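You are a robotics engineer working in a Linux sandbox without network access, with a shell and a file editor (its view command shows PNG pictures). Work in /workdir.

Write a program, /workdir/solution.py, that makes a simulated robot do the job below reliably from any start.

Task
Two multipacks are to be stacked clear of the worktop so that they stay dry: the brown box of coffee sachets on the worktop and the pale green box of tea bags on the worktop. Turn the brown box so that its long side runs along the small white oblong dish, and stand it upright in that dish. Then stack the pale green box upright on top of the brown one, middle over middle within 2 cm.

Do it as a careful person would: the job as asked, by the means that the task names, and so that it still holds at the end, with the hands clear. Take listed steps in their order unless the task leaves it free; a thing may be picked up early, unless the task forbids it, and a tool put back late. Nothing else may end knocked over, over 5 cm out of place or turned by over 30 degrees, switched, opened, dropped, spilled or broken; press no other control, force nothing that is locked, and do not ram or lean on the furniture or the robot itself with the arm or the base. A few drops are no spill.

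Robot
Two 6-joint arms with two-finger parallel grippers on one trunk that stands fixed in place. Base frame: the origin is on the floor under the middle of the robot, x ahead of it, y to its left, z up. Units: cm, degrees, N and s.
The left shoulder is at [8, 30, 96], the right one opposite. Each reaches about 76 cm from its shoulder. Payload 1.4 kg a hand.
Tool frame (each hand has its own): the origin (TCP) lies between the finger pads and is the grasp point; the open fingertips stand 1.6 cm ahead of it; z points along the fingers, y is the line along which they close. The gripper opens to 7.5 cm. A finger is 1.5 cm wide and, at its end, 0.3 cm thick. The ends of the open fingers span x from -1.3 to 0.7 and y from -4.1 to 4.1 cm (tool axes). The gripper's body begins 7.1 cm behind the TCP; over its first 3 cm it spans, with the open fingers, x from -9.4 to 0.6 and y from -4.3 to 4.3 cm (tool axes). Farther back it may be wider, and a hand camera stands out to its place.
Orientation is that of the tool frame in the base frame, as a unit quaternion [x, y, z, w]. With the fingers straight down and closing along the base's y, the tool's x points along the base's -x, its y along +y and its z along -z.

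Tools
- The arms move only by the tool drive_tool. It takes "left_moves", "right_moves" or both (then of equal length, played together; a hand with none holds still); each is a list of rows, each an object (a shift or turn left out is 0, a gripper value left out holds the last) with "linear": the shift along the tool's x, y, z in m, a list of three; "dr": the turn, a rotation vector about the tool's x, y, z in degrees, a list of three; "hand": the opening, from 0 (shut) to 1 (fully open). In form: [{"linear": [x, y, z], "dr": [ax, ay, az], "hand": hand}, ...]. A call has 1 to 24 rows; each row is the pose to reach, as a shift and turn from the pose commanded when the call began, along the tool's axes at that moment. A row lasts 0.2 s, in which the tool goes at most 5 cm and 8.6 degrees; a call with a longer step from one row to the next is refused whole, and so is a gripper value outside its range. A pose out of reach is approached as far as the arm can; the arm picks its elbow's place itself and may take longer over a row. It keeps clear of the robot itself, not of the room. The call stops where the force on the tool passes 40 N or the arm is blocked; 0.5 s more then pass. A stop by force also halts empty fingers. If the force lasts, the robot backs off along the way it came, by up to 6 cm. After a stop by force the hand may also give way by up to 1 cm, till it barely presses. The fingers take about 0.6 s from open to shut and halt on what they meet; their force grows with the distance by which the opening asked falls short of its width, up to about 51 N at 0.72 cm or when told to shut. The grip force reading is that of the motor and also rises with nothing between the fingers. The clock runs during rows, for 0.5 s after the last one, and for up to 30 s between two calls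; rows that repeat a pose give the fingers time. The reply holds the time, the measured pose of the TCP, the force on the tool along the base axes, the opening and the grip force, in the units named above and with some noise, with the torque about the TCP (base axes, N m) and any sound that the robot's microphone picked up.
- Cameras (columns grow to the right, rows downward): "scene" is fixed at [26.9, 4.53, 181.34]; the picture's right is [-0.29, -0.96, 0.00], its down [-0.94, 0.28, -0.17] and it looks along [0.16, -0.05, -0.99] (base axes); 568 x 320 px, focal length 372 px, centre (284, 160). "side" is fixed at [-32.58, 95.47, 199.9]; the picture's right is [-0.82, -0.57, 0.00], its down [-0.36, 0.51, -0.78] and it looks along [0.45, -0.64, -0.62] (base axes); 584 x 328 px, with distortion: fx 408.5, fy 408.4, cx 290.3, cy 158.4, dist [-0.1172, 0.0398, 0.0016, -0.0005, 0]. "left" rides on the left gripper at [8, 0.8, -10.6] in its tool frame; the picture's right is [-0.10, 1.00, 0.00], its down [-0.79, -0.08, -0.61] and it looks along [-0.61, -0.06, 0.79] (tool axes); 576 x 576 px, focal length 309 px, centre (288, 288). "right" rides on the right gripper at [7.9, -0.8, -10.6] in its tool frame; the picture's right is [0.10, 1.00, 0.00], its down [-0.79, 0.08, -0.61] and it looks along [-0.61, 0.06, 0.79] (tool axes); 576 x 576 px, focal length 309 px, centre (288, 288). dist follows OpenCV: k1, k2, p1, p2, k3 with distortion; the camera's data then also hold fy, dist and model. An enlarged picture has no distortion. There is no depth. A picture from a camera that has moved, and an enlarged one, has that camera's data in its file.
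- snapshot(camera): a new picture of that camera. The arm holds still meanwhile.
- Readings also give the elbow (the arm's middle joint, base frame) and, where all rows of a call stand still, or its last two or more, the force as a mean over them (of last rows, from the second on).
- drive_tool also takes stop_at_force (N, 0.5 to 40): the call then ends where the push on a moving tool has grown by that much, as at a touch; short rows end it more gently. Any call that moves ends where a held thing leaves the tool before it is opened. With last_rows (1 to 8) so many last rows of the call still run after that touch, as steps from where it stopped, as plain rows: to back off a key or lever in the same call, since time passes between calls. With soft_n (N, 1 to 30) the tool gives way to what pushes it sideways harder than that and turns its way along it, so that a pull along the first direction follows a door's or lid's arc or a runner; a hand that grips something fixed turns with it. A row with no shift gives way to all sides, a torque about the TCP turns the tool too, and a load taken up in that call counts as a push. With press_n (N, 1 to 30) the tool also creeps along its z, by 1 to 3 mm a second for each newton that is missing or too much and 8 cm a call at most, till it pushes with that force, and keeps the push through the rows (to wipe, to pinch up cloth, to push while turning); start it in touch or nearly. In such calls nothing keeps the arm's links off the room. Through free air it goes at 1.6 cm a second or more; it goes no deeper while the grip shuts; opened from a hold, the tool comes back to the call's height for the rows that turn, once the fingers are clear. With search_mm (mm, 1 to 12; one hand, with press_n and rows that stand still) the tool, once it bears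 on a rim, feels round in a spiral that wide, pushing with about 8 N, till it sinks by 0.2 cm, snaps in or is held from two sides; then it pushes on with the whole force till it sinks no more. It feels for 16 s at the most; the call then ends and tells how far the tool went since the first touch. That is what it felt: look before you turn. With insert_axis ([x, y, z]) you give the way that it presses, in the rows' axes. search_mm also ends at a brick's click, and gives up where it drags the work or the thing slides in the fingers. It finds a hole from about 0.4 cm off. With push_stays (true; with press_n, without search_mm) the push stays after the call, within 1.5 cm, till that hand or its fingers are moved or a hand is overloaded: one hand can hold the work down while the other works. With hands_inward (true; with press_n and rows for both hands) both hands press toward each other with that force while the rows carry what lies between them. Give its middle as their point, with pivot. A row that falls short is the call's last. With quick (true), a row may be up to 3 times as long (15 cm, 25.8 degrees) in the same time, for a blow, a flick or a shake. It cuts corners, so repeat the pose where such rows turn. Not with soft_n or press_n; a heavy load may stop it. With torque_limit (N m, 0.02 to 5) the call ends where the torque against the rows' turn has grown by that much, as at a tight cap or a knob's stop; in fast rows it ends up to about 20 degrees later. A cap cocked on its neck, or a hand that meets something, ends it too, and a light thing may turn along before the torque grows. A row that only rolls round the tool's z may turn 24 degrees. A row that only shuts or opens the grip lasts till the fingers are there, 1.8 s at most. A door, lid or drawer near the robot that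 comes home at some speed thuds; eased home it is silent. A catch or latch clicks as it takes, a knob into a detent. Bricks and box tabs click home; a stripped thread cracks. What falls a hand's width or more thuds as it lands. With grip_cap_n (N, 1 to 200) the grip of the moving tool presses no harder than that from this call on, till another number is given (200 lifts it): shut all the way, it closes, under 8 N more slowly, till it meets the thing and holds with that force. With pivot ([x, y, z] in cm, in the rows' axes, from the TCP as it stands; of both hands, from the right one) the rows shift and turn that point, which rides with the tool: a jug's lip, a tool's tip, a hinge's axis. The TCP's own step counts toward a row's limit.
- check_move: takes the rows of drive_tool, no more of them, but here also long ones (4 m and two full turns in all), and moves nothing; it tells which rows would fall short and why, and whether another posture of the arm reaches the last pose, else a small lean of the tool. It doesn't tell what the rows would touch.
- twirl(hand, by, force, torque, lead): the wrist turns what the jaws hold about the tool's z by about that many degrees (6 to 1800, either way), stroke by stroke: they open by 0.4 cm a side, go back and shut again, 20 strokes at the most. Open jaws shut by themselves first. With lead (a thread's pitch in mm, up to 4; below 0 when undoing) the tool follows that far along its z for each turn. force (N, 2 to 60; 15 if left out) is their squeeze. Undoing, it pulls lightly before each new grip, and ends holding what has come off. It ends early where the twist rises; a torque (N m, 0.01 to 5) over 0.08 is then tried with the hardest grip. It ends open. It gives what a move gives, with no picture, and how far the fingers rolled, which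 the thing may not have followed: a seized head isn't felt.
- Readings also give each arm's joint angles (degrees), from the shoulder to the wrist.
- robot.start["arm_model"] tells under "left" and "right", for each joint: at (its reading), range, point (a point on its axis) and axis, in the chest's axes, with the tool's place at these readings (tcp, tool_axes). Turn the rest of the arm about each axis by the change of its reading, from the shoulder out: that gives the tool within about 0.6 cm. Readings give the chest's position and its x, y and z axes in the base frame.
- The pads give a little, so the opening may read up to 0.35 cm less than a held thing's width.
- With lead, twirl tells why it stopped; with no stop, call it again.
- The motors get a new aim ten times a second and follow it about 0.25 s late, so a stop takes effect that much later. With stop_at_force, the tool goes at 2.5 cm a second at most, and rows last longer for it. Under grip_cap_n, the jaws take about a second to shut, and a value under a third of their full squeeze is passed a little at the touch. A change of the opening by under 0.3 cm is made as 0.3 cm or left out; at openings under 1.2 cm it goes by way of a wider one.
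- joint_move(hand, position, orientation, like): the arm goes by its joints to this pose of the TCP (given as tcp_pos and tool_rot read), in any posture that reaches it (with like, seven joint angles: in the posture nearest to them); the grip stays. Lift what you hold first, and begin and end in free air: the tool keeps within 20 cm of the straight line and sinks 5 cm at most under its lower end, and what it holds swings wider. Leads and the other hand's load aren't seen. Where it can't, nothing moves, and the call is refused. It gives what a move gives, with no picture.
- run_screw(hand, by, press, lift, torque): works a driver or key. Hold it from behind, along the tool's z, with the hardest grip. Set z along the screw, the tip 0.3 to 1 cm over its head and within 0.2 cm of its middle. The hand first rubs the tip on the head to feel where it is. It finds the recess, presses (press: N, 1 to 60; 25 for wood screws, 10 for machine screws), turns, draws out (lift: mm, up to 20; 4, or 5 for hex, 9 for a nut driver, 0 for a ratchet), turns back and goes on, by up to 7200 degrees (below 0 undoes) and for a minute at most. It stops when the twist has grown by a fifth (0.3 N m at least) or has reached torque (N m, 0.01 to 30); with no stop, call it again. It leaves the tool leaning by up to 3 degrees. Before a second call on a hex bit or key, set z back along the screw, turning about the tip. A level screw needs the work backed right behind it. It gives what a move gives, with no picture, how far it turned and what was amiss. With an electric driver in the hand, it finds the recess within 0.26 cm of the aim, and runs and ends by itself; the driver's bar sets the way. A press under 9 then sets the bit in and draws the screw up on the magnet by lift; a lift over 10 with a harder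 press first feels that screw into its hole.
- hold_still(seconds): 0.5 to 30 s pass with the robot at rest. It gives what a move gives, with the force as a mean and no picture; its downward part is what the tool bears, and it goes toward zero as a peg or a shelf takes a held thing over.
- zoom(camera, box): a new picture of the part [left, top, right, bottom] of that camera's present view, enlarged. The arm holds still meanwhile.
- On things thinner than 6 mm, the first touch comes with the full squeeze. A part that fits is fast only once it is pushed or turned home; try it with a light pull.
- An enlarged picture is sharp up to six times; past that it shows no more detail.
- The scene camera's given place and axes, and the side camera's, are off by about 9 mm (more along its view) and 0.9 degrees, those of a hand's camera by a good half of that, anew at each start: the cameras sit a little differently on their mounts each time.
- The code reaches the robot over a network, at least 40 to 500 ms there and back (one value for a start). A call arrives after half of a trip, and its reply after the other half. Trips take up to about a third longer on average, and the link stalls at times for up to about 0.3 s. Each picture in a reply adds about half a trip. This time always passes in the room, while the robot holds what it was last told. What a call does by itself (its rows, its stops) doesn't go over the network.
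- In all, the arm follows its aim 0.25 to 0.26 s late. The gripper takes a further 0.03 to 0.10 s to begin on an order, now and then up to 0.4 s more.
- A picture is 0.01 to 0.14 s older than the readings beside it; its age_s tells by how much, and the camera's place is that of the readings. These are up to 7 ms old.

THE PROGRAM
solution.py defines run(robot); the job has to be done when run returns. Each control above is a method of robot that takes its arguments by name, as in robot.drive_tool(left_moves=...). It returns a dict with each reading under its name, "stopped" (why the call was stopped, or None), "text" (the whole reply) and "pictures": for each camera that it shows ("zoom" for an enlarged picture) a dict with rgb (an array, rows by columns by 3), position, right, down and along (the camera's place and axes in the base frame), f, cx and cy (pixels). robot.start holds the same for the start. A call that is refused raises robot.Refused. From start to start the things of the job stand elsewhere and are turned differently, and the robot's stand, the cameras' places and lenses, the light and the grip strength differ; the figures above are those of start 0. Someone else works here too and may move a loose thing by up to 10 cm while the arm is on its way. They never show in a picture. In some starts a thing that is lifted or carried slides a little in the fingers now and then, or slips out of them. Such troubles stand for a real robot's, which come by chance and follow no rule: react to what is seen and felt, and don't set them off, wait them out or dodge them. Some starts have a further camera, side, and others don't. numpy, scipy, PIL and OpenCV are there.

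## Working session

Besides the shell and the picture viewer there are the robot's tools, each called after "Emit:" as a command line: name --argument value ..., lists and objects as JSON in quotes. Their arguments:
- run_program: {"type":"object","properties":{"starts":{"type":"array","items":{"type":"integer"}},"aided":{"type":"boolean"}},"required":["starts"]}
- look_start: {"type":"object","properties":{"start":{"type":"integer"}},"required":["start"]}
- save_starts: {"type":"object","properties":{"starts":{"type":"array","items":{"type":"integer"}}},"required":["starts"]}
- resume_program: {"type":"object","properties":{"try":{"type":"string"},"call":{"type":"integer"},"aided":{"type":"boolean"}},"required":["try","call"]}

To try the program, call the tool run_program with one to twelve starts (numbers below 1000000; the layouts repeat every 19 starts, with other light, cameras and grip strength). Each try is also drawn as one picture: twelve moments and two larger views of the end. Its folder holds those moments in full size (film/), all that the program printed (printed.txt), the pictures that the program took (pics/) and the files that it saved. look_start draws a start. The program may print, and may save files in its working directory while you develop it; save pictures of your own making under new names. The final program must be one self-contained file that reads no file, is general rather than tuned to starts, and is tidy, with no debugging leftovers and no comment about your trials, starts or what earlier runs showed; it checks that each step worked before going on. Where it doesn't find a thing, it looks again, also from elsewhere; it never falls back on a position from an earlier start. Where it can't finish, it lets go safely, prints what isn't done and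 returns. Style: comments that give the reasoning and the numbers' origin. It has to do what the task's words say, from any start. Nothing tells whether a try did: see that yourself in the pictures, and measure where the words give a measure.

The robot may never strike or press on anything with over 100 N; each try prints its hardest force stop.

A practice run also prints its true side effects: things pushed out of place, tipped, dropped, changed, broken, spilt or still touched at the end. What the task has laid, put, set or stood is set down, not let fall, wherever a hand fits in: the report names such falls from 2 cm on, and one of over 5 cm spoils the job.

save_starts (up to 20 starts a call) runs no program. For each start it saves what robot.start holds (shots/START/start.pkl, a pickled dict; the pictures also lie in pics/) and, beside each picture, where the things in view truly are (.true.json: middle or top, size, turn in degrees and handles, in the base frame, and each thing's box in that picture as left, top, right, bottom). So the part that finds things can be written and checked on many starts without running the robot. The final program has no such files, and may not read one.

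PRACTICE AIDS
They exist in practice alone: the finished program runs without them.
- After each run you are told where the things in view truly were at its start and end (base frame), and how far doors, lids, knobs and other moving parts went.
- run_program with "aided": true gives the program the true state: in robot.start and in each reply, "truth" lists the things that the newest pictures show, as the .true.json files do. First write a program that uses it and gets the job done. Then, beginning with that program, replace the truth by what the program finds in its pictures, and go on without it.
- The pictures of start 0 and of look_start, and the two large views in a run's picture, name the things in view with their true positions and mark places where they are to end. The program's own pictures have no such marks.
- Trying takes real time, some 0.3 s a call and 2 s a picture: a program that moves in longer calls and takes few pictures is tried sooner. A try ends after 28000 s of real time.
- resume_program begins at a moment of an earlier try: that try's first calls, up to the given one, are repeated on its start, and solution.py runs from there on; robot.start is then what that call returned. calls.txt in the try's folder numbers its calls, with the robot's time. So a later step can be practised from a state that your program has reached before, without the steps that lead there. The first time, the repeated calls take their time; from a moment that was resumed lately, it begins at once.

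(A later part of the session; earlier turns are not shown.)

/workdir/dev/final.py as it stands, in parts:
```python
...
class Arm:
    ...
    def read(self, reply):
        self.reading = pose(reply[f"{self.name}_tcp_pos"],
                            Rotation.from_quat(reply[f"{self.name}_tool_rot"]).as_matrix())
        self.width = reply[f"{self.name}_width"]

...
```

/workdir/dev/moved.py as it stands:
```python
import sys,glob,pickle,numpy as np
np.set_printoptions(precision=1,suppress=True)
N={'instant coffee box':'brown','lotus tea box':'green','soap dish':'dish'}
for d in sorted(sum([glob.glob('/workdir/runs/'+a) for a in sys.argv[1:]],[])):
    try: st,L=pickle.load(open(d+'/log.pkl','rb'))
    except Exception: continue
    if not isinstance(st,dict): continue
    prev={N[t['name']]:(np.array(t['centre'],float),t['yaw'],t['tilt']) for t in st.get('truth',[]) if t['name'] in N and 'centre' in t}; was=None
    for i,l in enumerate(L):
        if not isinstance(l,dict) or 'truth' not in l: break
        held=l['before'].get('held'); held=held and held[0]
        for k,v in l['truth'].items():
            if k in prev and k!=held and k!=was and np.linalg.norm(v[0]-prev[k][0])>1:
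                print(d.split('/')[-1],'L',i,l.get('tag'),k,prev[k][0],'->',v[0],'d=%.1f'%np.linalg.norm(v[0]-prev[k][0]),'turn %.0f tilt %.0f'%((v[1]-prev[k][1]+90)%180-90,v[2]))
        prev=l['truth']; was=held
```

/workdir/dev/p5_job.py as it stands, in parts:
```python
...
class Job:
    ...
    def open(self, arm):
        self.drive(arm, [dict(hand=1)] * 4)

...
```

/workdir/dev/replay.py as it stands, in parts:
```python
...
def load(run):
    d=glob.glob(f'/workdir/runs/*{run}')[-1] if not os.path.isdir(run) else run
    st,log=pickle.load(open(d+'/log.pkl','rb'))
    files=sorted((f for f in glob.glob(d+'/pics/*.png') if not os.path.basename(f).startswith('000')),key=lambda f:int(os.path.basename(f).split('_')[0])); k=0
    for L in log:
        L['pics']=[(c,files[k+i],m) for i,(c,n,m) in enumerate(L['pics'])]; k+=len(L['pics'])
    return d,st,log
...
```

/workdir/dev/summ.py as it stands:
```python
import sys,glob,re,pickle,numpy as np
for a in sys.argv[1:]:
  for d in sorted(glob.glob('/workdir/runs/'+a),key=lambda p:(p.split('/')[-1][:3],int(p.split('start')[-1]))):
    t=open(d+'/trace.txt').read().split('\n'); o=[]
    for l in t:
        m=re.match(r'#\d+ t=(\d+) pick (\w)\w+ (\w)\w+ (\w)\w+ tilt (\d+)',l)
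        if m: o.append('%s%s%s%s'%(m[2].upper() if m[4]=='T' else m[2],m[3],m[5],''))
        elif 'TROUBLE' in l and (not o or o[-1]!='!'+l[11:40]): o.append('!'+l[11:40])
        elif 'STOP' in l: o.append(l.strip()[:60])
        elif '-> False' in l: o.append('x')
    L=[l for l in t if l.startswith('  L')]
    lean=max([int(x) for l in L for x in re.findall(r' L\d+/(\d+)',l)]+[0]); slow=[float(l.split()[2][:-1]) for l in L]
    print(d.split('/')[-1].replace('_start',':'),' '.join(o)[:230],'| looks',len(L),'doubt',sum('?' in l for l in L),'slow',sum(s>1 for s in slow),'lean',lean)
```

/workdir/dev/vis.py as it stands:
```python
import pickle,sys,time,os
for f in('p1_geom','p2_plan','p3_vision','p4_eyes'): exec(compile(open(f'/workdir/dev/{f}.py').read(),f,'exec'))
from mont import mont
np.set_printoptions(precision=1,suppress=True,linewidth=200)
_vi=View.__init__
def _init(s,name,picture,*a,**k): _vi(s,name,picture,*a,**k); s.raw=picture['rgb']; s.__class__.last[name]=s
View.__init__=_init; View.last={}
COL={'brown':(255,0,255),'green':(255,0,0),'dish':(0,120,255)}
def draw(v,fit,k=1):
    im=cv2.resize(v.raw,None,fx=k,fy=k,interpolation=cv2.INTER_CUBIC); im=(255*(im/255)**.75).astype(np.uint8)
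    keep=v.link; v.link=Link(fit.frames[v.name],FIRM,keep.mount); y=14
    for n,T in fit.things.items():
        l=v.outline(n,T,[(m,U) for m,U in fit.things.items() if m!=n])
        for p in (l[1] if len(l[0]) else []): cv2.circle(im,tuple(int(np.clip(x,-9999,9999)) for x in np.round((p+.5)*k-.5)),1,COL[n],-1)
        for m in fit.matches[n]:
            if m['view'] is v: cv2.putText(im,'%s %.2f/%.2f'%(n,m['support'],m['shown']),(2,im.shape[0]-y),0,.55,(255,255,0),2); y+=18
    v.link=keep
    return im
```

Emit:
run_program --starts '[28,29,34,35,36,37,38,39,40,41,42,43]' --aided true

```text
start 28: the program ran to its end; ended at 216 s after 236 calls; force stops 0; side effects: none; picture: runs/010_start28/film.png
truly, at the start (base frame, cm): instant coffee box middle [59.7, -6.1, 87.1], turned -135.0 degrees; soap dish top [48.6, 3.7, 80.4], turned 89.0 degrees; lotus tea box middle [58.6, 14.6, 86.5], turned -135.0 degrees; soap dish middle [48.6, 3.7, 80.8], turned 89.0 degrees; hob plug middle [60.0, 51.5, 80.0], turned -45.0 degrees; kettle plug middle [60.0, 51.5, 100.0], turned -45.0 degrees; kettle cord middle [70.0, 38.5, 83.9]; hob minus key middle [74.6, -19.4, 80.6], slid to -0.0 (shut 0.0, open 0.2); hob cord middle [47.1, 20.8, 50.6]
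truly, at the end (base frame, cm): instant coffee box middle [48.7, 3.8, 86.9], turned -90.0 degrees; soap dish top [48.7, 3.7, 80.4], turned 89.0 degrees; lotus tea box middle [49.0, 3.8, 99.9], turned 89.0 degrees; kettle plug middle [60.0, 51.5, 100.0], turned -45.0 degrees; soap dish middle [48.7, 3.7, 80.8], turned 89.0 degrees; first ring key middle [66.1, -11.0, 80.6], slid to -0.0 (shut 0.0, open 0.2); kettle cord middle [70.0, 38.5, 83.9]; hob plug middle [60.0, 51.5, 80.0], turned -45.0 degrees
truly, parts that move: hob minus key slides from 0 (shut) to 2 (open) mm: -0 at the start, -0 to -0 on the way, -0 at the end; first ring key slides from 0 (shut) to 2 (open) mm: -0 at the start, -0 to -0 on the way, -0 at the end; hob power key slides from 0 (shut) to 2 (open) mm: -0 at the start, -0 to -0 on the way, -0 at the end; kettle switch turns from 0 (shut) to 14 (open) degrees: 0 at the start, 0 to 0 on the way, 0 at the end; kettle lid turns from 0 (shut) to 82 (open) degrees: -0 at the start, -0 to -0 on the way, -0 at the end; hob plus key slides from 0 (shut) to 2 (open) mm: -0 at the start, -0 to -0 on the way, -0 at the end
Starting over: the green box is not seen.
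Done: the brown box stands along the dish and the green box on top of it.
t=215 calls=236

start 29: the program ran to its end; ended at 204 s after 139 calls; force stops 0; side effects: none; picture: runs/010_start29/film.png
truly, at the start (base frame, cm): instant coffee box middle [56.1, -9.6, 87.1], turned -135.0 degrees; soap dish top [36.9, -3.0, 80.4], turned -121.0 degrees; lotus tea box middle [61.0, 18.8, 86.5], turned -135.0 degrees; hob plug middle [56.4, 47.9, 80.0], turned -45.0 degrees; kettle plug middle [56.4, 47.9, 100.0], turned -45.0 degrees; kettle cord middle [66.5, 35.0, 83.9]; soap dish middle [36.9, -3.0, 80.8], turned -121.0 degrees; hob minus key middle [71.1, -23.0, 80.6], slid to -0.0 (shut 0.0, open 0.2); hob cord middle [43.6, 17.2, 50.6]
truly, at the end (base frame, cm): instant coffee box middle [37.3, -2.6, 86.9], turned -121.0 degrees; soap dish top [36.9, -3.0, 80.4], turned -121.0 degrees; lotus tea box middle [37.4, -2.7, 99.9], turned 89.0 degrees; kettle plug middle [56.4, 47.9, 100.0], turned -45.0 degrees; soap dish middle [36.9, -3.0, 80.8], turned -121.0 degrees; first ring key middle [62.6, -14.5, 80.6], slid to -0.0 (shut 0.0, open 0.2); kettle cord middle [66.5, 35.0, 83.9]; hob plug middle [56.4, 47.9, 80.0], turned -45.0 degrees; hob minus key middle [71.1, -23.0, 80.6], slid to -0.0 (shut 0.0, open 0.2)
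truly, parts that move: hob minus key slides from 0 (shut) to 2 (open) mm: -0 at the start, -0 to -0 on the way, -0 at the end; first ring key slides from 0 (shut) to 2 (open) mm: -0 at the start, -0 to -0 on the way, -0 at the end; hob power key slides from 0 (shut) to 2 (open) mm: -0 at the start, -0 to -0 on the way, -0 at the end; kettle switch turns from 0 (shut) to 14 (open) degrees: 0 at the start, 0 to 0 on the way, 0 at the end; kettle lid turns from 0 (shut) to 82 (open) degrees: -0 at the start, -0 to -0 on the way, -0 at the end
Done: the brown box stands along the dish and the green box on top of it.
t=202 calls=139

start 34: the program ran to its end; ended at 152 s after 143 calls; force stops 0; side effects: none; picture: runs/010_start34/film.png
truly, at the start (base frame, cm): instant coffee box middle [59.7, -13.2, 87.1], turned -135.0 degrees; soap dish top [43.4, -1.6, 80.4], turned 46.0 degrees; lotus tea box middle [61.7, 5.9, 86.5], turned -135.0 degrees; hob plug middle [60.0, 44.4, 80.0], turned -45.0 degrees; kettle plug middle [60.0, 44.4, 100.0], turned -45.0 degrees; soap dish middle [43.4, -1.6, 80.8], turned 46.0 degrees; first ring key middle [66.1, -18.0, 80.6], slid to -0.0 (shut 0.0, open 0.2); kettle cord middle [70.0, 31.4, 83.9]; hob minus key middle [74.6, -26.5, 80.6], slid to -0.0 (shut 0.0, open 0.2); hob cord middle [47.1, 13.7, 50.6]
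truly, at the end (base frame, cm): instant coffee box middle [43.6, -1.2, 86.9], turned -136.0 degrees; soap dish top [43.4, -1.5, 80.4], turned 46.0 degrees; lotus tea box middle [43.9, -0.9, 99.9], turned -136.0 degrees; kettle plug middle [60.0, 44.4, 100.0], turned -45.0 degrees; soap dish middle [43.4, -1.5, 80.8], turned 46.0 degrees; first ring key middle [66.1, -18.0, 80.6], slid to -0.0 (shut 0.0, open 0.2); hob plug middle [60.0, 44.4, 80.0], turned -45.0 degrees; kettle cord middle [70.0, 31.4, 83.9]
truly, parts that move: first ring key slides from 0 (shut) to 2 (open) mm: -0 at the start, -0 to -0 on the way, -0 at the end; hob minus key slides from 0 (shut) to 2 (open) mm: -0 at the start, -0 to -0 on the way, -0 at the end; kettle lid turns from 0 (shut) to 82 (open) degrees: -0 at the start, -0 to -0 on the way, -0 at the end; hob power key slides from 0 (shut) to 2 (open) mm: -0 at the start, -0 to -0 on the way, -0 at the end; kettle switch turns from 0 (shut) to 14 (open) degrees: 0 at the start, 0 to 0 on the way, 0 at the end
Done: the brown box stands along the dish and the green box on top of it.
t=151 calls=143

start 35: the program ran to its end; ended at 235 s after 259 calls; force stops 0; side effects: none; picture: runs/010_start35/film.png
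truly, at the start (base frame, cm): instant coffee box middle [56.1, -16.7, 87.1], turned -135.0 degrees; soap dish top [40.0, -13.4, 80.4], turned 40.0 degrees; lotus tea box middle [46.0, -2.3, 86.5], turned -135.0 degrees; soap dish middle [40.0, -13.4, 80.8], turned 40.0 degrees; hob plug middle [56.4, 40.9, 80.0], turned -45.0 degrees; kettle plug middle [56.4, 40.9, 100.0], turned -45.0 degrees; first ring key middle [62.6, -21.6, 80.6], slid to -0.0 (shut 0.0, open 0.2); kettle cord middle [66.5, 27.9, 83.9]; kettle switch middle [78.0, -10.5, 84.4], turned to 0.0 degrees (shut 0.0, open 14.0); hob cord middle [43.6, 10.2, 50.6]
truly, at the end (base frame, cm): instant coffee box middle [40.6, -13.2, 86.9], turned -141.0 degrees; soap dish top [40.0, -13.4, 80.4], turned 40.0 degrees; lotus tea box middle [41.1, -13.5, 99.9], turned -141.0 degrees; kettle plug middle [56.4, 40.9, 100.0], turned -45.0 degrees; soap dish middle [40.0, -13.4, 80.8], turned 40.0 degrees; hob plug middle [56.4, 40.9, 80.0], turned -45.0 degrees; first ring key middle [62.6, -21.6, 80.6], slid to -0.0 (shut 0.0, open 0.2); kettle cord middle [66.5, 27.9, 83.9]; hob minus key middle [71.1, -30.1, 80.6], slid to -0.0 (shut 0.0, open 0.2)
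truly, parts that move: first ring key slides from 0 (shut) to 2 (open) mm: -0 at the start, -0 to -0 on the way, -0 at the end; kettle switch turns from 0 (shut) to 14 (open) degrees: 0 at the start, 0 to 0 on the way, 0 at the end; hob minus key slides from 0 (shut) to 2 (open) mm: -0 at the start, -0 to -0 on the way, -0 at the end; kettle lid turns from 0 (shut) to 82 (open) degrees: -0 at the start, -0 to -0 on the way, -0 at the end; hob power key slides from 0 (shut) to 2 (open) mm: -0 at the start, -0 to -0 on the way, -0 at the end; hob plus key slides from 0 (shut) to 2 (open) mm: -0 at the start, -0 to -0 on the way, -0 at the end
Starting over: the brown box has slid in the fingers.
Done: the brown box stands along the dish and the green box on top of it.
t=235 calls=259

start 36: the program ran to its end; ended at 142 s after 126 calls; force stops 0; side effects: none; picture: runs/010_start36/film.png
truly, at the start (base frame, cm): instant coffee box middle [63.2, -16.7, 87.1], turned -135.0 degrees; soap dish top [51.6, -8.6, 80.4], turned -169.0 degrees; lotus tea box middle [56.7, 9.3, 86.5], turned -135.0 degrees; soap dish middle [51.6, -8.6, 80.8], turned -169.0 degrees; hob plug middle [63.5, 40.9, 80.0], turned -45.0 degrees; kettle plug middle [63.5, 40.9, 100.0], turned -45.0 degrees; first ring key middle [69.7, -21.6, 80.6], slid to -0.0 (shut 0.0, open 0.2); kettle cord middle [73.5, 27.9, 83.9]; hob minus key middle [78.1, -30.1, 80.6], slid to -0.0 (shut 0.0, open 0.2); hob power key middle [82.4, -34.3, 80.6], slid to -0.0 (shut 0.0, open 0.2); hob cord middle [50.6, 10.2, 50.6]
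truly, at the end (base frame, cm): instant coffee box middle [51.8, -8.4, 86.9], turned -170.0 degrees; soap dish top [51.6, -8.6, 80.4], turned -169.0 degrees; lotus tea box middle [52.3, -8.6, 99.9], turned -170.0 degrees; kettle plug middle [63.5, 40.9, 100.0], turned -45.0 degrees; soap dish middle [51.6, -8.6, 80.8], turned -169.0 degrees; hob plug middle [63.5, 40.9, 80.0], turned -45.0 degrees; first ring key middle [69.7, -21.6, 80.6], slid to -0.0 (shut 0.0, open 0.2); kettle cord middle [73.5, 27.9, 83.9]
truly, parts that move: first ring key slides from 0 (shut) to 2 (open) mm: -0 at the start, -0 to -0 on the way, -0 at the end; hob minus key slides from 0 (shut) to 2 (open) mm: -0 at the start, -0 to -0 on the way, -0 at the end; hob power key slides from 0 (shut) to 2 (open) mm: -0 at the start, -0 to -0 on the way, -0 at the end; kettle lid turns from 0 (shut) to 82 (open) degrees: -0 at the start, -0 to -0 on the way, -0 at the end; kettle switch turns from 0 (shut) to 14 (open) degrees: 0 at the start, 0 to 0 on the way, 0 at the end
Done: the brown box stands along the dish and the green box on top of it.
t=141 calls=126

start 37: the program ran to its end; ended at 180 s after 207 calls; force stops 0; side effects: none; picture: runs/010_start37/film.png
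truly, at the start (base frame, cm): instant coffee box middle [56.1, -16.7, 87.1], turned -135.0 degrees; soap dish top [42.6, 0.2, 80.4], turned 46.0 degrees; lotus tea box middle [51.2, 9.3, 86.5], turned -135.0 degrees; kettle plug middle [56.4, 40.9, 100.0], turned -45.0 degrees; first ring key middle [62.6, -21.6, 80.6], slid to -0.0 (shut 0.0, open 0.2); kettle cord middle [66.5, 27.9, 83.9]; soap dish middle [42.6, 0.2, 80.8], turned 46.0 degrees; hob minus key middle [71.1, -30.1, 80.6], slid to -0.0 (shut 0.0, open 0.2); hob cord middle [43.6, 10.2, 50.6]
truly, at the end (base frame, cm): instant coffee box middle [42.8, 0.7, 86.9], turned -135.0 degrees; soap dish top [42.6, 0.2, 80.4], turned 46.0 degrees; lotus tea box middle [43.0, 0.9, 99.9], turned -16.0 degrees; kettle plug middle [56.4, 40.9, 100.0], turned -45.0 degrees; soap dish middle [42.6, 0.2, 80.8], turned 46.0 degrees; first ring key middle [62.6, -21.6, 80.6], slid to -0.0 (shut 0.0, open 0.2); hob plug middle [56.4, 40.9, 80.0], turned -45.0 degrees; kettle cord middle [66.5, 27.9, 83.9]; hob minus key middle [71.1, -30.1, 80.6], slid to -0.0 (shut 0.0, open 0.2)
truly, parts that move: first ring key slides from 0 (shut) to 2 (open) mm: -0 at the start, -0 to -0 on the way, -0 at the end; hob minus key slides from 0 (shut) to 2 (open) mm: -0 at the start, -0 to -0 on the way, -0 at the end; kettle lid turns from 0 (shut) to 82 (open) degrees: -0 at the start, -0 to -0 on the way, -0 at the end; kettle switch turns from 0 (shut) to 14 (open) degrees: 0 at the start, 0 to 0 on the way, 0 at the end; hob power key slides from 0 (shut) to 2 (open) mm: -0 at the start, -0 to -0 on the way, -0 at the end
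Done: the brown box stands along the dish and the green box on top of it.
t=180 calls=207

start 38: the program ran to its end; ended at 199 s after 144 calls; force stops 0; side effects: none; picture: runs/010_start38/film.png
truly, at the start (base frame, cm): instant coffee box middle [52.6, -13.2, 87.1], turned -135.0 degrees; soap dish top [36.0, -7.8, 80.4], turned -142.0 degrees; lotus tea box middle [49.1, 12.7, 86.5], turned -135.0 degrees; hob plug middle [52.9, 44.4, 80.0], turned -45.0 degrees; kettle plug middle [52.9, 44.4, 100.0], turned -45.0 degrees; kettle cord middle [62.9, 31.4, 83.9]; soap dish middle [36.0, -7.8, 80.8], turned -142.0 degrees; first ring key middle [59.0, -18.0, 80.6], slid to -0.0 (shut 0.0, open 0.2); hob minus key middle [67.5, -26.5, 80.6], slid to -0.0 (shut 0.0, open 0.2); hob cord middle [40.0, 13.7, 50.6]; kettle switch middle [74.4, -6.9, 84.4], turned to 0.0 degrees (shut 0.0, open 14.0)
truly, at the end (base frame, cm): instant coffee box middle [36.5, -7.1, 86.9], turned -144.0 degrees; soap dish top [36.0, -7.8, 80.4], turned -142.0 degrees; lotus tea box middle [36.9, -7.1, 99.9], turned -145.0 degrees; kettle plug middle [52.9, 44.4, 100.0], turned -45.0 degrees; soap dish middle [36.0, -7.8, 80.8], turned -142.0 degrees; first ring key middle [59.0, -18.0, 80.6], slid to -0.0 (shut 0.0, open 0.2); kettle cord middle [62.9, 31.4, 83.9]; hob plug middle [52.9, 44.4, 80.0], turned -45.0 degrees; hob minus key middle [67.5, -26.5, 80.6], slid to -0.0 (shut 0.0, open 0.2)
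truly, parts that move: first ring key slides from 0 (shut) to 2 (open) mm: -0 at the start, -0 to -0 on the way, -0 at the end; hob minus key slides from 0 (shut) to 2 (open) mm: -0 at the start, -0 to -0 on the way, -0 at the end; kettle switch turns from 0 (shut) to 14 (open) degrees: 0 at the start, 0 to 0 on the way, 0 at the end; hob power key slides from 0 (shut) to 2 (open) mm: -0 at the start, -0 to -0 on the way, -0 at the end; kettle lid turns from 0 (shut) to 82 (open) degrees: -0 at the start, -0 to -0 on the way, -0 at the end; hob plus key slides from 0 (shut) to 2 (open) mm: -0 at the start, -0 to -0 on the way, -0 at the end
Done: the brown box stands along the dish and the green box on top of it.
t=196 calls=144

start 39: the program ran to its end; ended at 179 s after 205 calls; force stops 0; side effects: none; picture: runs/010_start39/film.png
truly, at the start (base frame, cm): instant coffee box middle [52.6, -13.2, 87.1], turned -135.0 degrees; soap dish top [34.4, -4.9, 80.4], turned 104.0 degrees; lotus tea box middle [51.7, 5.6, 86.5], turned -135.0 degrees; hob plug middle [52.9, 44.4, 80.0], turned -45.0 degrees; kettle plug middle [52.9, 44.4, 100.0], turned -45.0 degrees; kettle cord middle [62.9, 31.4, 83.9]; soap dish middle [34.4, -4.9, 80.8], turned 104.0 degrees; hob cord middle [40.0, 13.7, 50.6]; kettle switch middle [74.4, -6.9, 84.4], turned to 0.0 degrees (shut 0.0, open 14.0); kettle base middle [75.8, 4.1, 81.7], turned -97.0 degrees
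truly, at the end (base frame, cm): instant coffee box middle [34.5, -4.4, 86.9], turned -76.0 degrees; soap dish top [34.4, -4.9, 80.4], turned 103.0 degrees; lotus tea box middle [34.6, -4.4, 99.9], turned 104.0 degrees; kettle plug middle [52.9, 44.4, 100.0], turned -45.0 degrees; soap dish middle [34.4, -4.9, 80.8], turned 103.0 degrees; first ring key middle [59.0, -18.0, 80.6], slid to -0.0 (shut 0.0, open 0.2); kettle cord middle [62.9, 31.4, 83.9]; hob plug middle [52.9, 44.4, 80.0], turned -45.0 degrees; hob minus key middle [67.5, -26.5, 80.6], slid to -0.0 (shut 0.0, open 0.2)
truly, parts that move: kettle switch turns from 0 (shut) to 14 (open) degrees: 0 at the start, 0 to 0 on the way, 0 at the end; first ring key slides from 0 (shut) to 2 (open) mm: -0 at the start, -0 to -0 on the way, -0 at the end; hob minus key slides from 0 (shut) to 2 (open) mm: -0 at the start, -0 to -0 on the way, -0 at the end; hob power key slides from 0 (shut) to 2 (open) mm: -0 at the start, -0 to -0 on the way, -0 at the end; kettle lid turns from 0 (shut) to 82 (open) degrees: -0 at the start, -0 to -0 on the way, -0 at the end; hob plus key slides from 0 (shut) to 2 (open) mm: -0 at the start, -0 to -0 on the way, -0 at the end
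Done: the brown box stands along the dish and the green box on top of it.
t=179 calls=205

start 40: the program ran to its end; ended at 233 s after 242 calls; force stops 0; side effects: none; picture: runs/010_start40/film.png
truly, at the start (base frame, cm): instant coffee box middle [52.6, -13.2, 87.1], turned -135.0 degrees; soap dish top [35.4, -3.5, 80.4], turned -3.0 degrees; lotus tea box middle [44.5, 8.2, 86.5], turned -135.0 degrees; hob plug middle [52.9, 44.4, 80.0], turned -45.0 degrees; kettle plug middle [52.9, 44.4, 100.0], turned -45.0 degrees; kettle cord middle [62.9, 31.4, 83.9]; soap dish middle [35.4, -3.5, 80.8], turned -3.0 degrees; hob minus key middle [67.5, -26.5, 80.6], slid to -0.0 (shut 0.0, open 0.2); hob cord middle [40.0, 13.7, 50.6]; kettle switch middle [74.4, -6.9, 84.4], turned to 0.0 degrees (shut 0.0, open 14.0); kettle base middle [75.8, 4.1, 81.7], turned -97.0 degrees
truly, at the end (base frame, cm): instant coffee box middle [35.8, -3.5, 86.9], turned 177.0 degrees; soap dish top [35.4, -3.5, 80.4], turned -3.0 degrees; lotus tea box middle [35.9, -3.2, 99.9], turned -3.0 degrees; kettle plug middle [52.9, 44.4, 100.0], turned -45.0 degrees; soap dish middle [35.4, -3.5, 80.8], turned -3.0 degrees; first ring key middle [59.0, -18.0, 80.6], slid to -0.0 (shut 0.0, open 0.2); kettle cord middle [62.9, 31.4, 83.9]; hob minus key middle [67.5, -26.5, 80.6], slid to -0.0 (shut 0.0, open 0.2); hob power key middle [71.8, -30.8, 80.6], slid to -0.0 (shut 0.0, open 0.2)
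truly, parts that move: hob minus key slides from 0 (shut) to 2 (open) mm: -0 at the start, -0 to -0 on the way, -0 at the end; kettle switch turns from 0 (shut) to 14 (open) degrees: 0 at the start, 0 to 0 on the way, 0 at the end; first ring key slides from 0 (shut) to 2 (open) mm: -0 at the start, -0 to -0 on the way, -0 at the end; hob power key slides from 0 (shut) to 2 (open) mm: -0 at the start, -0 to -0 on the way, -0 at the end; kettle lid turns from 0 (shut) to 82 (open) degrees: -0 at the start, -0 to -0 on the way, -0 at the end; hob plus key slides from 0 (shut) to 2 (open) mm: -0 at the start, -0 to -0 on the way, -0 at the end
Starting over: the green box has slipped out of the fingers.
Done: the brown box stands along the dish and the green box on top of it.
t=232 calls=242

start 41: the program ran to its end; ended at 163 s after 142 calls; force stops 0; side effects: none; picture: runs/010_start41/film.png
truly, at the start (base frame, cm): instant coffee box middle [63.2, -9.6, 87.1], turned -135.0 degrees; soap dish top [48.7, -8.0, 80.4], turned -14.0 degrees; lotus tea box middle [56.6, 11.5, 86.5], turned -135.0 degrees; soap dish middle [48.7, -8.0, 80.8], turned -14.0 degrees; hob plug middle [63.5, 47.9, 80.0], turned -45.0 degrees; kettle plug middle [63.5, 47.9, 100.0], turned -45.0 degrees; first ring key middle [69.7, -14.5, 80.6], slid to -0.0 (shut 0.0, open 0.2); kettle cord middle [73.5, 35.0, 83.9]; hob minus key middle [78.1, -23.0, 80.6], slid to -0.0 (shut 0.0, open 0.2); hob cord middle [50.6, 17.2, 50.6]; hob power key middle [82.4, -27.2, 80.6], slid to -0.0 (shut 0.0, open 0.2)
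truly, at the end (base frame, cm): instant coffee box middle [48.6, -8.3, 86.9], turned 168.0 degrees; soap dish top [48.7, -8.0, 80.4], turned -14.0 degrees; lotus tea box middle [48.6, -8.5, 99.9], turned 169.0 degrees; soap dish middle [48.7, -8.0, 80.8], turned -14.0 degrees; kettle plug middle [63.5, 47.9, 100.0], turned -45.0 degrees; hob plug middle [63.5, 47.9, 80.0], turned -45.0 degrees
truly, parts that move: first ring key slides from 0 (shut) to 2 (open) mm: -0 at the start, -0 to -0 on the way, -0 at the end; hob minus key slides from 0 (shut) to 2 (open) mm: -0 at the start, -0 to -0 on the way, -0 at the end; hob power key slides from 0 (shut) to 2 (open) mm: -0 at the start, -0 to -0 on the way, -0 at the end; kettle switch turns from 0 (shut) to 14 (open) degrees: 0 at the start, 0 to 0 on the way, 0 at the end; kettle lid turns from 0 (shut) to 82 (open) degrees: -0 at the start, -0 to -0 on the way, -0 at the end; hob plus key slides from 0 (shut) to 2 (open) mm: -0 at the start, -0 to -0 on the way, -0 at the end
Done: the brown box stands along the dish and the green box on top of it.
t=162 calls=142

start 42: the program ran to its end; ended at 320 s after 327 calls; force stops 0; side effects: none; picture: runs/010_start42/film.png
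truly, at the start (base frame, cm): instant coffee box middle [59.7, -13.2, 87.1], turned -135.0 degrees; soap dish top [52.3, -0.9, 80.4], turned -30.0 degrees; lotus tea box middle [57.1, 10.3, 86.5], turned -135.0 degrees; hob plug middle [60.0, 44.4, 80.0], turned -45.0 degrees; kettle plug middle [60.0, 44.4, 100.0], turned -45.0 degrees; first ring key middle [66.1, -18.0, 80.6], slid to -0.0 (shut 0.0, open 0.2); kettle cord middle [70.0, 31.4, 83.9]; soap dish middle [52.3, -0.9, 80.8], turned -30.0 degrees; hob minus key middle [74.6, -26.5, 80.6], slid to -0.0 (shut 0.0, open 0.2); hob cord middle [47.1, 13.7, 50.6]
truly, at the end (base frame, cm): instant coffee box middle [52.3, -0.4, 86.9], turned 150.0 degrees; soap dish top [52.3, -0.9, 80.4], turned -30.0 degrees; lotus tea box middle [52.6, -0.6, 99.9], turned 149.0 degrees; kettle plug middle [60.0, 44.4, 100.0], turned -45.0 degrees; hob plug middle [60.0, 44.4, 80.0], turned -45.0 degrees; soap dish middle [52.3, -0.9, 80.8], turned -30.0 degrees; first ring key middle [66.1, -18.0, 80.6], slid to -0.0 (shut 0.0, open 0.2); kettle cord middle [70.0, 31.4, 83.9]
truly, parts that move: first ring key slides from 0 (shut) to 2 (open) mm: -0 at the start, -0 to -0 on the way, -0 at the end; hob minus key slides from 0 (shut) to 2 (open) mm: -0 at the start, -0 to -0 on the way, -0 at the end; kettle lid turns from 0 (shut) to 82 (open) degrees: -0 at the start, -0 to -0 on the way, -0 at the end; kettle switch turns from 0 (shut) to 14 (open) degrees: 0 at the start, 0 to 0 on the way, 0 at the end; hob power key slides from 0 (shut) to 2 (open) mm: -0 at the start, -0 to -0 on the way, -0 at the end; hob plus key slides from 0 (shut) to 2 (open) mm: -0 at the start, -0 to -0 on the way, -0 at the end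; first grease filter flap turns from 0 (shut) to 75 (open) degrees: 0.2 at the start, 0.2 to 0.2 on the way, 0.2 at the end
Starting over: the green box has slipped out of the fingers.
Starting over: the green box has slipped out of the fingers.
Starting over: the green box has slipped out of the fingers.
Done: the brown box stands along the dish and the green box on top of it.
t=320 calls=327

start 43: the program ran to its end; ended at 260 s after 297 calls; force stops 0; side effects: none; picture: runs/010_start43/film.png
truly, at the start (base frame, cm): instant coffee box middle [63.2, -9.6, 87.1], turned -135.0 degrees; soap dish top [57.3, 4.2, 80.4], turned 128.0 degrees; lotus tea box middle [69.4, 19.3, 86.5], turned -135.0 degrees; hob plug middle [63.5, 47.9, 80.0], turned -45.0 degrees; kettle plug middle [63.5, 47.9, 100.0], turned -45.0 degrees; soap dish middle [57.3, 4.2, 80.8], turned 128.0 degrees; kettle cord middle [73.5, 35.0, 83.9]; first ring key middle [69.7, -14.5, 80.6], slid to -0.0 (shut 0.0, open 0.2); hob minus key middle [78.1, -23.0, 80.6], slid to -0.0 (shut 0.0, open 0.2); hob cord middle [50.6, 17.2, 50.6]; hob power key middle [82.4, -27.2, 80.6], slid to -0.0 (shut 0.0, open 0.2)
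truly, at the end (base frame, cm): instant coffee box middle [57.7, 4.0, 86.9], turned 128.0 degrees; soap dish top [57.4, 4.2, 80.4], turned 128.0 degrees; lotus tea box middle [57.4, 4.3, 99.9], turned 129.0 degrees; kettle plug middle [63.5, 47.9, 100.0], turned -45.0 degrees; soap dish middle [57.4, 4.2, 80.8], turned 128.0 degrees; first ring key middle [69.7, -14.5, 80.6], slid to -0.0 (shut 0.0, open 0.2); hob plug middle [63.5, 47.9, 80.0], turned -45.0 degrees
truly, parts that move: first ring key slides from 0 (shut) to 2 (open) mm: -0 at the start, -0 to -0 on the way, -0 at the end; hob minus key slides from 0 (shut) to 2 (open) mm: -0 at the start, -0 to -0 on the way, -0 at the end; hob power key slides from 0 (shut) to 2 (open) mm: -0 at the start, -0 to -0 on the way, -0 at the end; kettle lid turns from 0 (shut) to 82 (open) degrees: -0 at the start, -0 to -0 on the way, -0 at the end; kettle switch turns from 0 (shut) to 14 (open) degrees: 0 at the start, 0 to 0 on the way, 0 at the end; hob plus key slides from 0 (shut) to 2 (open) mm: -0 at the start, -0 to -0 on the way, -0 at the end
Done: the brown box stands along the dish and the green box on top of it.
t=260 calls=297
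```

```bash
cd /workdir/dev; python3 summ.py '010*' | sed 's/STOP stopped in row//g; s/(right hand): the held thing left//g; s/!the green box has slipped out/!slip/g' | cut -c1-200; python3 moved.py '010*'; cat > slips.py <<'E'
import sys,glob,re,pickle,numpy as np
np.set_printoptions(precision=1,suppress=True)
for d in sorted(sum([glob.glob('/workdir/runs/'+a) for a in sys.argv[1:]],[])):
    t=open(d+'/trace.txt').read().split('\n'); st,L=pickle.load(open(d+'/log.pkl','rb')); last=None;pk=None; seen=None
    for k,l in enumerate(t):
        m=re.match(r'  L(\d+)',l)
        if m: last=int(m[1])
        m=re.match(r'#\d+ t=(\d+) pick (\w+) (\w+) (\w+)',l)
        if m: pk=m; i0=last
        if 'TROUBLE' in l and ('slip' in l or 'slid' in l) and seen!=last:
            seen=last; n=pk[2]; f=lambda i:'%s/%d'%(L[i]['truth'][n][0],L[i]['truth'][n][2]) if n in L[i]['truth'] else None
            print(d.split('/')[-1],n,pk[4],'from',f(i0),'last',L[last]['tag'],f(last),'after',f(last+1),'carry looks',sum(L[i]['tag']=='carry' for i in range(i0,last+1)))
E
python3 slips.py '009*' '010*'
```

```text
010:28 gl55 Br50 Gl50 !the green box is not seen Gl75 | looks 54 doubt 2 slow 1 lean 4
010:29 Br50 Gl55 | looks 32 doubt 5 slow 2 lean 3
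010:34 Br50 Gr60 | looks 33 doubt 1 slow 1 lean 3
010:35 gr50 Br50 !the brown box has slid in the Br50 Gr40 | looks 58 doubt 1 slow 1 lean 4
010:36 Br50 Gr55 | looks 29 doubt 0 slow 1 lean 2
010:37 gr60 Br50 Gl40 | looks 47 doubt 0 slow 1 lean 4
010:38 Br50 Gr45 | looks 32 doubt 1 slow 1 lean 2
010:39 gr60 Br50 Gl50 | looks 46 doubt 0 slow 1 lean 8
010:40 gr50 Br50 Gl50 #168  5 (left hand): the held thing left  !slip Gl50 | looks 54 doubt 1 slow 2 lean 5
010:41 Br55 Gr60 | looks 32 doubt 2 slow 1 lean 5
010:42 gl55 #50  6 (left hand): the held thing left t !slip gl50 Br70 Gl50 #219  5 (left hand): the held thing left  !slip Gl55 #254 STOP stopped in  | looks 73 doubt 4 slow 4 lean 2
010:43 gl75 x br55 Bl70 Gl60 | looks 64 doubt 0 slow 1 lean 6
009_start27 green True from [54.6  5.2 86.5]/0 last carry [54.5  5.3 90.2]/0 after [60.2  4.6 86.5]/0 carry looks 1
009_start29 brown True from [56.1 -9.6 87.1]/0 last carry [ 55.1 -10.7  87.3]/0 after [ 55.1 -10.8  87.1]/0 carry looks 1
010_start35 brown True from [ 56.1 -16.7  87.1]/0 last carry [ 56.9 -16.9  87.2]/0 after [ 56.7 -17.   88.8]/0 carry looks 1
010_start40 green True from [44.6  8.2 86.5]/0 last carry [44.4  8.2 90.1]/1 after [44.3  5.2 86.5]/0 carry looks 1
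010_start42 green False from [57.1 10.3 86.5]/0 last carry [56.6 10.4 87.3]/0 after [57.3 10.7 86.5]/0 carry looks 1
010_start42 green True from [57.4 10.3 86.5]/0 last carry [57.6 10.4 89.9]/1 after [58.4  9.  86.5]/0 carry looks 1
010_start42 green True from [58.4  9.  86.5]/0 last carry [58.5  9.3 89.8]/1 after [58.9  7.9 86.5]/0 carry looks 1
```

```bash
cd /workdir/runs/005_start1; head -24 calls.txt | cut -c1-150; python3 - <<'E'
import pickle,numpy as np
st,L=pickle.load(open('log.pkl','rb'))
for l in L[:8]:
    if isinstance(l,dict):
        tr=l.get('truth') or l.get('reply',{}).get('truth')
        print({k:(str(v)[:60]) for k,v in l.items() if k in('tag','t','right_tcp_pos')}, [ (t['centre'],t['yaw']) for t in tr if t['name']=='lotus tea box'] if isinstance(tr,list) else str(tr)[:200])
    else: print(type(l),str(l)[:200])
E
```

```text
1 4.3 s drive_tool
2 8.6 s drive_tool
3 8.7 s snapshot
4 8.9 s snapshot
5 9.1 s zoom
6 9.3 s zoom
7 12.6 s drive_tool
8 16.5 s drive_tool
9 16.6 s snapshot
10 16.8 s snapshot
11 17.1 s zoom
12 17.3 s zoom
13 18.2 s drive_tool
14 20.9 s drive_tool
15 21.7 s drive_tool
16 21.9 s snapshot
17 22.1 s snapshot
18 26.6 s drive_tool
19 27.6 s drive_tool
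20 28.7 s drive_tool
21 29.9 s drive_tool
22 31.0 s drive_tool
23 31.1 s snapshot
24 31.3 s snapshot
{'tag': 'survey'} None
{'tag': 'pre'} None
{'tag': 'at'} None
{'tag': 'lift'} None
{'tag': 'hover'} None
```

```bash
cd /workdir/runs/005_start1; python3 - <<'E'
import pickle,numpy as np
st,L=pickle.load(open('log.pkl','rb'))
print(L[0].keys())
def find(x,out):
    if isinstance(x,dict):
        if x.get('name')=='lotus tea box': out.append((x.get('centre'),x.get('yaw')))
        else:
            for k,v in x.items():
                if k=='green' or k=='lotus tea box': out.append(str(np.round(v[:3,3],1)) if isinstance(v,np.ndarray) else str(v)[:100])
                elif k!='rgb': find(v,out)
    elif isinstance(x,(list,tuple)):
        for v in x: find(v,out)
    return out
print(find(st,[])[:1])
for l in L[:4]: print(l['tag'],find(l,[])[:1])
E
grep -n "def " /workdir/dev/x_aided.py | head -20; sed -n '/pre/,/after grip/p' /workdir/dev/x_aided.py | head -20 | cut -c1-220
```

```text
dict_keys(['tag', 'held', 'pics', 'read', 'things', 'tilt'])
[([51.7, 5.6, 86.5], -135.0)]
survey ['[51.7  5.6 80. ]']
pre ['[51.7  5.6 80. ]']
at ['[55.1  9.1 80. ]']
lift ['[56.5  9.3 80. ]']
4:    def __init__(s,robot):
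7:    def note(s,r):
14:    def drive(s,arm,poses,origin,**kw):
20:    def follow(s,arm,way,speed=15):
27:    def settle(s,arm,T):
33:    def jaws(s,arm,v,n=3,**kw):
35:    def shoot(s,tag,held=None,fixed=True):
47:    def go(s,arm,T):
49:    def run(s):
86:def run(robot):
            s.go(a,backed(T,STAND_OFF)); s.shoot('pre')
            if gap(s.things[name],p['source'])[0]>1:
                print('MOVED',name,s.things[name][:3,3]-p['source'][:3,3])
                for b in(a,o): s.go(b,lookout(b))
                continue
            s.settle(a,backed(T,STAND_OFF)); s.follow(a,[T],8); s.settle(a,T); s.shoot('at',fixed=False)
            s.jaws(a,0,5,grip_cap_n=30); pass
            print('  after grip',(s.things[name][:3,3]-p['source'][:3,3]).round(2),s.tilt[name],skew(yaw_of(s.things[name]),yaw_of(p['source'])))
```

```bash
cd /workdir/dev; export OMP_NUM_THREADS=1; grep -v '^     #' ../runs/010_start28/trace.txt | grep -B6 -A1 TROUBLE | cut -c1-130; grep -B22 -A8 -e '-> False' ../runs/010_start43/trace.txt | cut -c1-130; n=$(grep -v '^     #' ../runs/010_start28/trace.txt | grep -B1 TROUBLE | head -1 | awk '{print substr($1,2)}'); python3 replay.py 010_start28 $((n-1)) $n | grep -v '\[\]'
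```

```text
#149 t=141 pick green left True tilt 50 [48.9  4.8 93.4] -76
  L32 #152 0.2s b:lr2.7  g:lr2.2  d:lr1.2  d[-0.1  0.8  0. ] 0 g[ 0.1  1.  -0. ] -0 b[ 0.   0.8 -0. ] -0
  L33 #156 0.1s b:l0.7   g:l1.6   d:l0.4   d[ 0.   0.8 -0. ] 0 g[0.1 1.1 0. ] -0 b[ 0.1  0.8 -0. ] -0
  L34 #159 0.1s b:l0.7   g:l1.0   d:l0.4   d[-0.   0.7  0.1] 0 g[ 0.1  1.2 -0. ] -0 b[ 0.1  0.8 -0. ] -1
  L35 #161 0.1s b:l0.5   g:l1.3   d:l0.4   d[-0.   0.7  0.1] -0 g[0.2 1.2 0. ] 0 b[ 0.   0.9 -0. ] -1
  L36 #163 0.4s b:0.2    g:?0.5   d:l0.3   d[0.  0.7 0. ] -0 g[0.2 1.2 0. ] 0 b[ 0.   0.9 -0. ] -1
   TROUBLE the green box is not seen
#163 t=152 back_off
     #33 l go 0.5/28 miss [-0.5  0.1 -0.1]/1.4 w4.42 m45
  L8 #35 0.2s b:r1.3   g:lr3.0  d:r1.0   b[-0.5  0.9 -0. ] 0 d[-0.5  0.9  0. ] 1 g[-0.6  1.1 -0. ] 1 L2/3
     #36 l go 0.9/18 miss [-0.1  0.  -0.3]/0.5 w4.42 m59
#36 t=49 set_down
  L9 #39 0.4s b:rs2.1  g:lrs3.4 d:rs2.0  b[-0.5  0.9 -0. ] 0 d[-0.5  0.8  0.1] 1 g[-0.5  1.1 -0.1] 1
     #40 l go 0.7/1 miss [-0.3  0.1  0.5]/0.5 w4.42 m58
     #41 l go 0.6/0 miss [-0.   0.   0.7]/0.7 w4.42 m57
     #42 l go 0.7/1 miss [0.1 0.1 0.1]/0.2 w4.42 m56
  L10 #45 0.3s b:rs2.1  g:lrs3.4 d:rs2.0  b[-0.5  0.9 -0. ] 0 d[-0.6  0.8  0.1] 0 g[-0.6  0.9 -0. ] 1
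     #46 l go 2.0/1 miss [ 0.2 -0.1  0.2]/0.2 w4.42 m56
     #47 l go 0.3/0 miss [ 0.2 -0.1  0.1]/0.3 w4.42 m57
     #48 l go 0.3/0 miss [ 0.   0.  -0.2]/0.3 w4.42 m57
     #49 l go 0.3/0 miss [-0.1  0.1 -0.5]/0.3 w4.42 m58
  L11 #52 0.3s b:rs2.2  g:lrs3.4 d:rs2.0  b[-0.5  1.  -0. ] 0 d[-0.6  0.8  0.1] 1 g[-0.7  0.9  0. ] 0
     #53 l go 0.7/1 miss [-0.4  0.  -0.8]/1.2 w4.42 m59
     #54 l go 0.9/1 miss [-0.   0.  -0.1]/0.2 w4.42 m57
  L12 #57 0.3s b:rs2.2  g:lrs3.4 d:rs2.0  b[-0.5  1.  -0.1] 0 d[-0.6  0.8  0.1] 1 g[-0.8  0.9  0. ] 0
#57 t=59 touch_down
     #58 l go 0.4/0 miss [ 0.1 -0.   0.5]/0.6 w4.42 m57
     #59 l go 0.4/1 miss [ 0.1 -0.   0.4]/0.6 w4.42 m57
     #60 l go 0.4/1 miss [0.1 0.1 0.4]/0.3 w4.42 m57
  L13 #63 0.3s b:rs2.2  g:lrs3.4 d:rs2.0  b[-0.5  1.  -0.1] 1 d[-0.6  0.8  0.1] 1 g[-0.8  0.8  0.1] 0
   -> False
  L14 #66 0.3s b:rs2.2  g:lrs3.4 d:rs2.0  b[-0.5  1.  -0.1] 0 d[-0.6  0.8  0.1] 1 g[-0.8  0.8  0.1] 0
#66 t=62 touch_down
     #67 l go 0.4/0 miss [ 0.1 -0.   0.5]/0.6 w4.42 m57
     #68 l go 0.4/1 miss [ 0.1 -0.   0.1]/0.2 w4.42 m57
     #69 l go 0.4/0 miss [-0.  0.  0.]/0.2 w4.42 m57
     #70 l go 0.4/0 miss [-0.  -0.  -0.1]/0.3 w4.42 m58
     #71 l go 0.4/0 miss [0.  0.  0.1]/0.2 w4.42 m58
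     #72 l go 0.4/0 miss [-0.   0.  -0.1]/0.1 w4.42 m59
35 pick b:l0.5   g:l1.3   d:l0.4   d[-0.   0.7  0.1] -0 g[0.2 1.2 0. ] 0 b[ 0.   0.9 -0. ] -1
     dish [('left', '0.92/0.41')]
     green [('left', '1.00/1.32')]
     brown [('left', '0.88/0.57')]
36 pick b:0.2    g:?0.5   d:l0.3   d[0.  0.7 0. ] -0 g[0.2 1.2 0. ] 0 b[ 0.   0.9 -0. ] -1
     dish [('left', '0.92/0.38')]
     green [('left', '0.50/1.08')]
     brown [('left', '0.56/0.38')]
```

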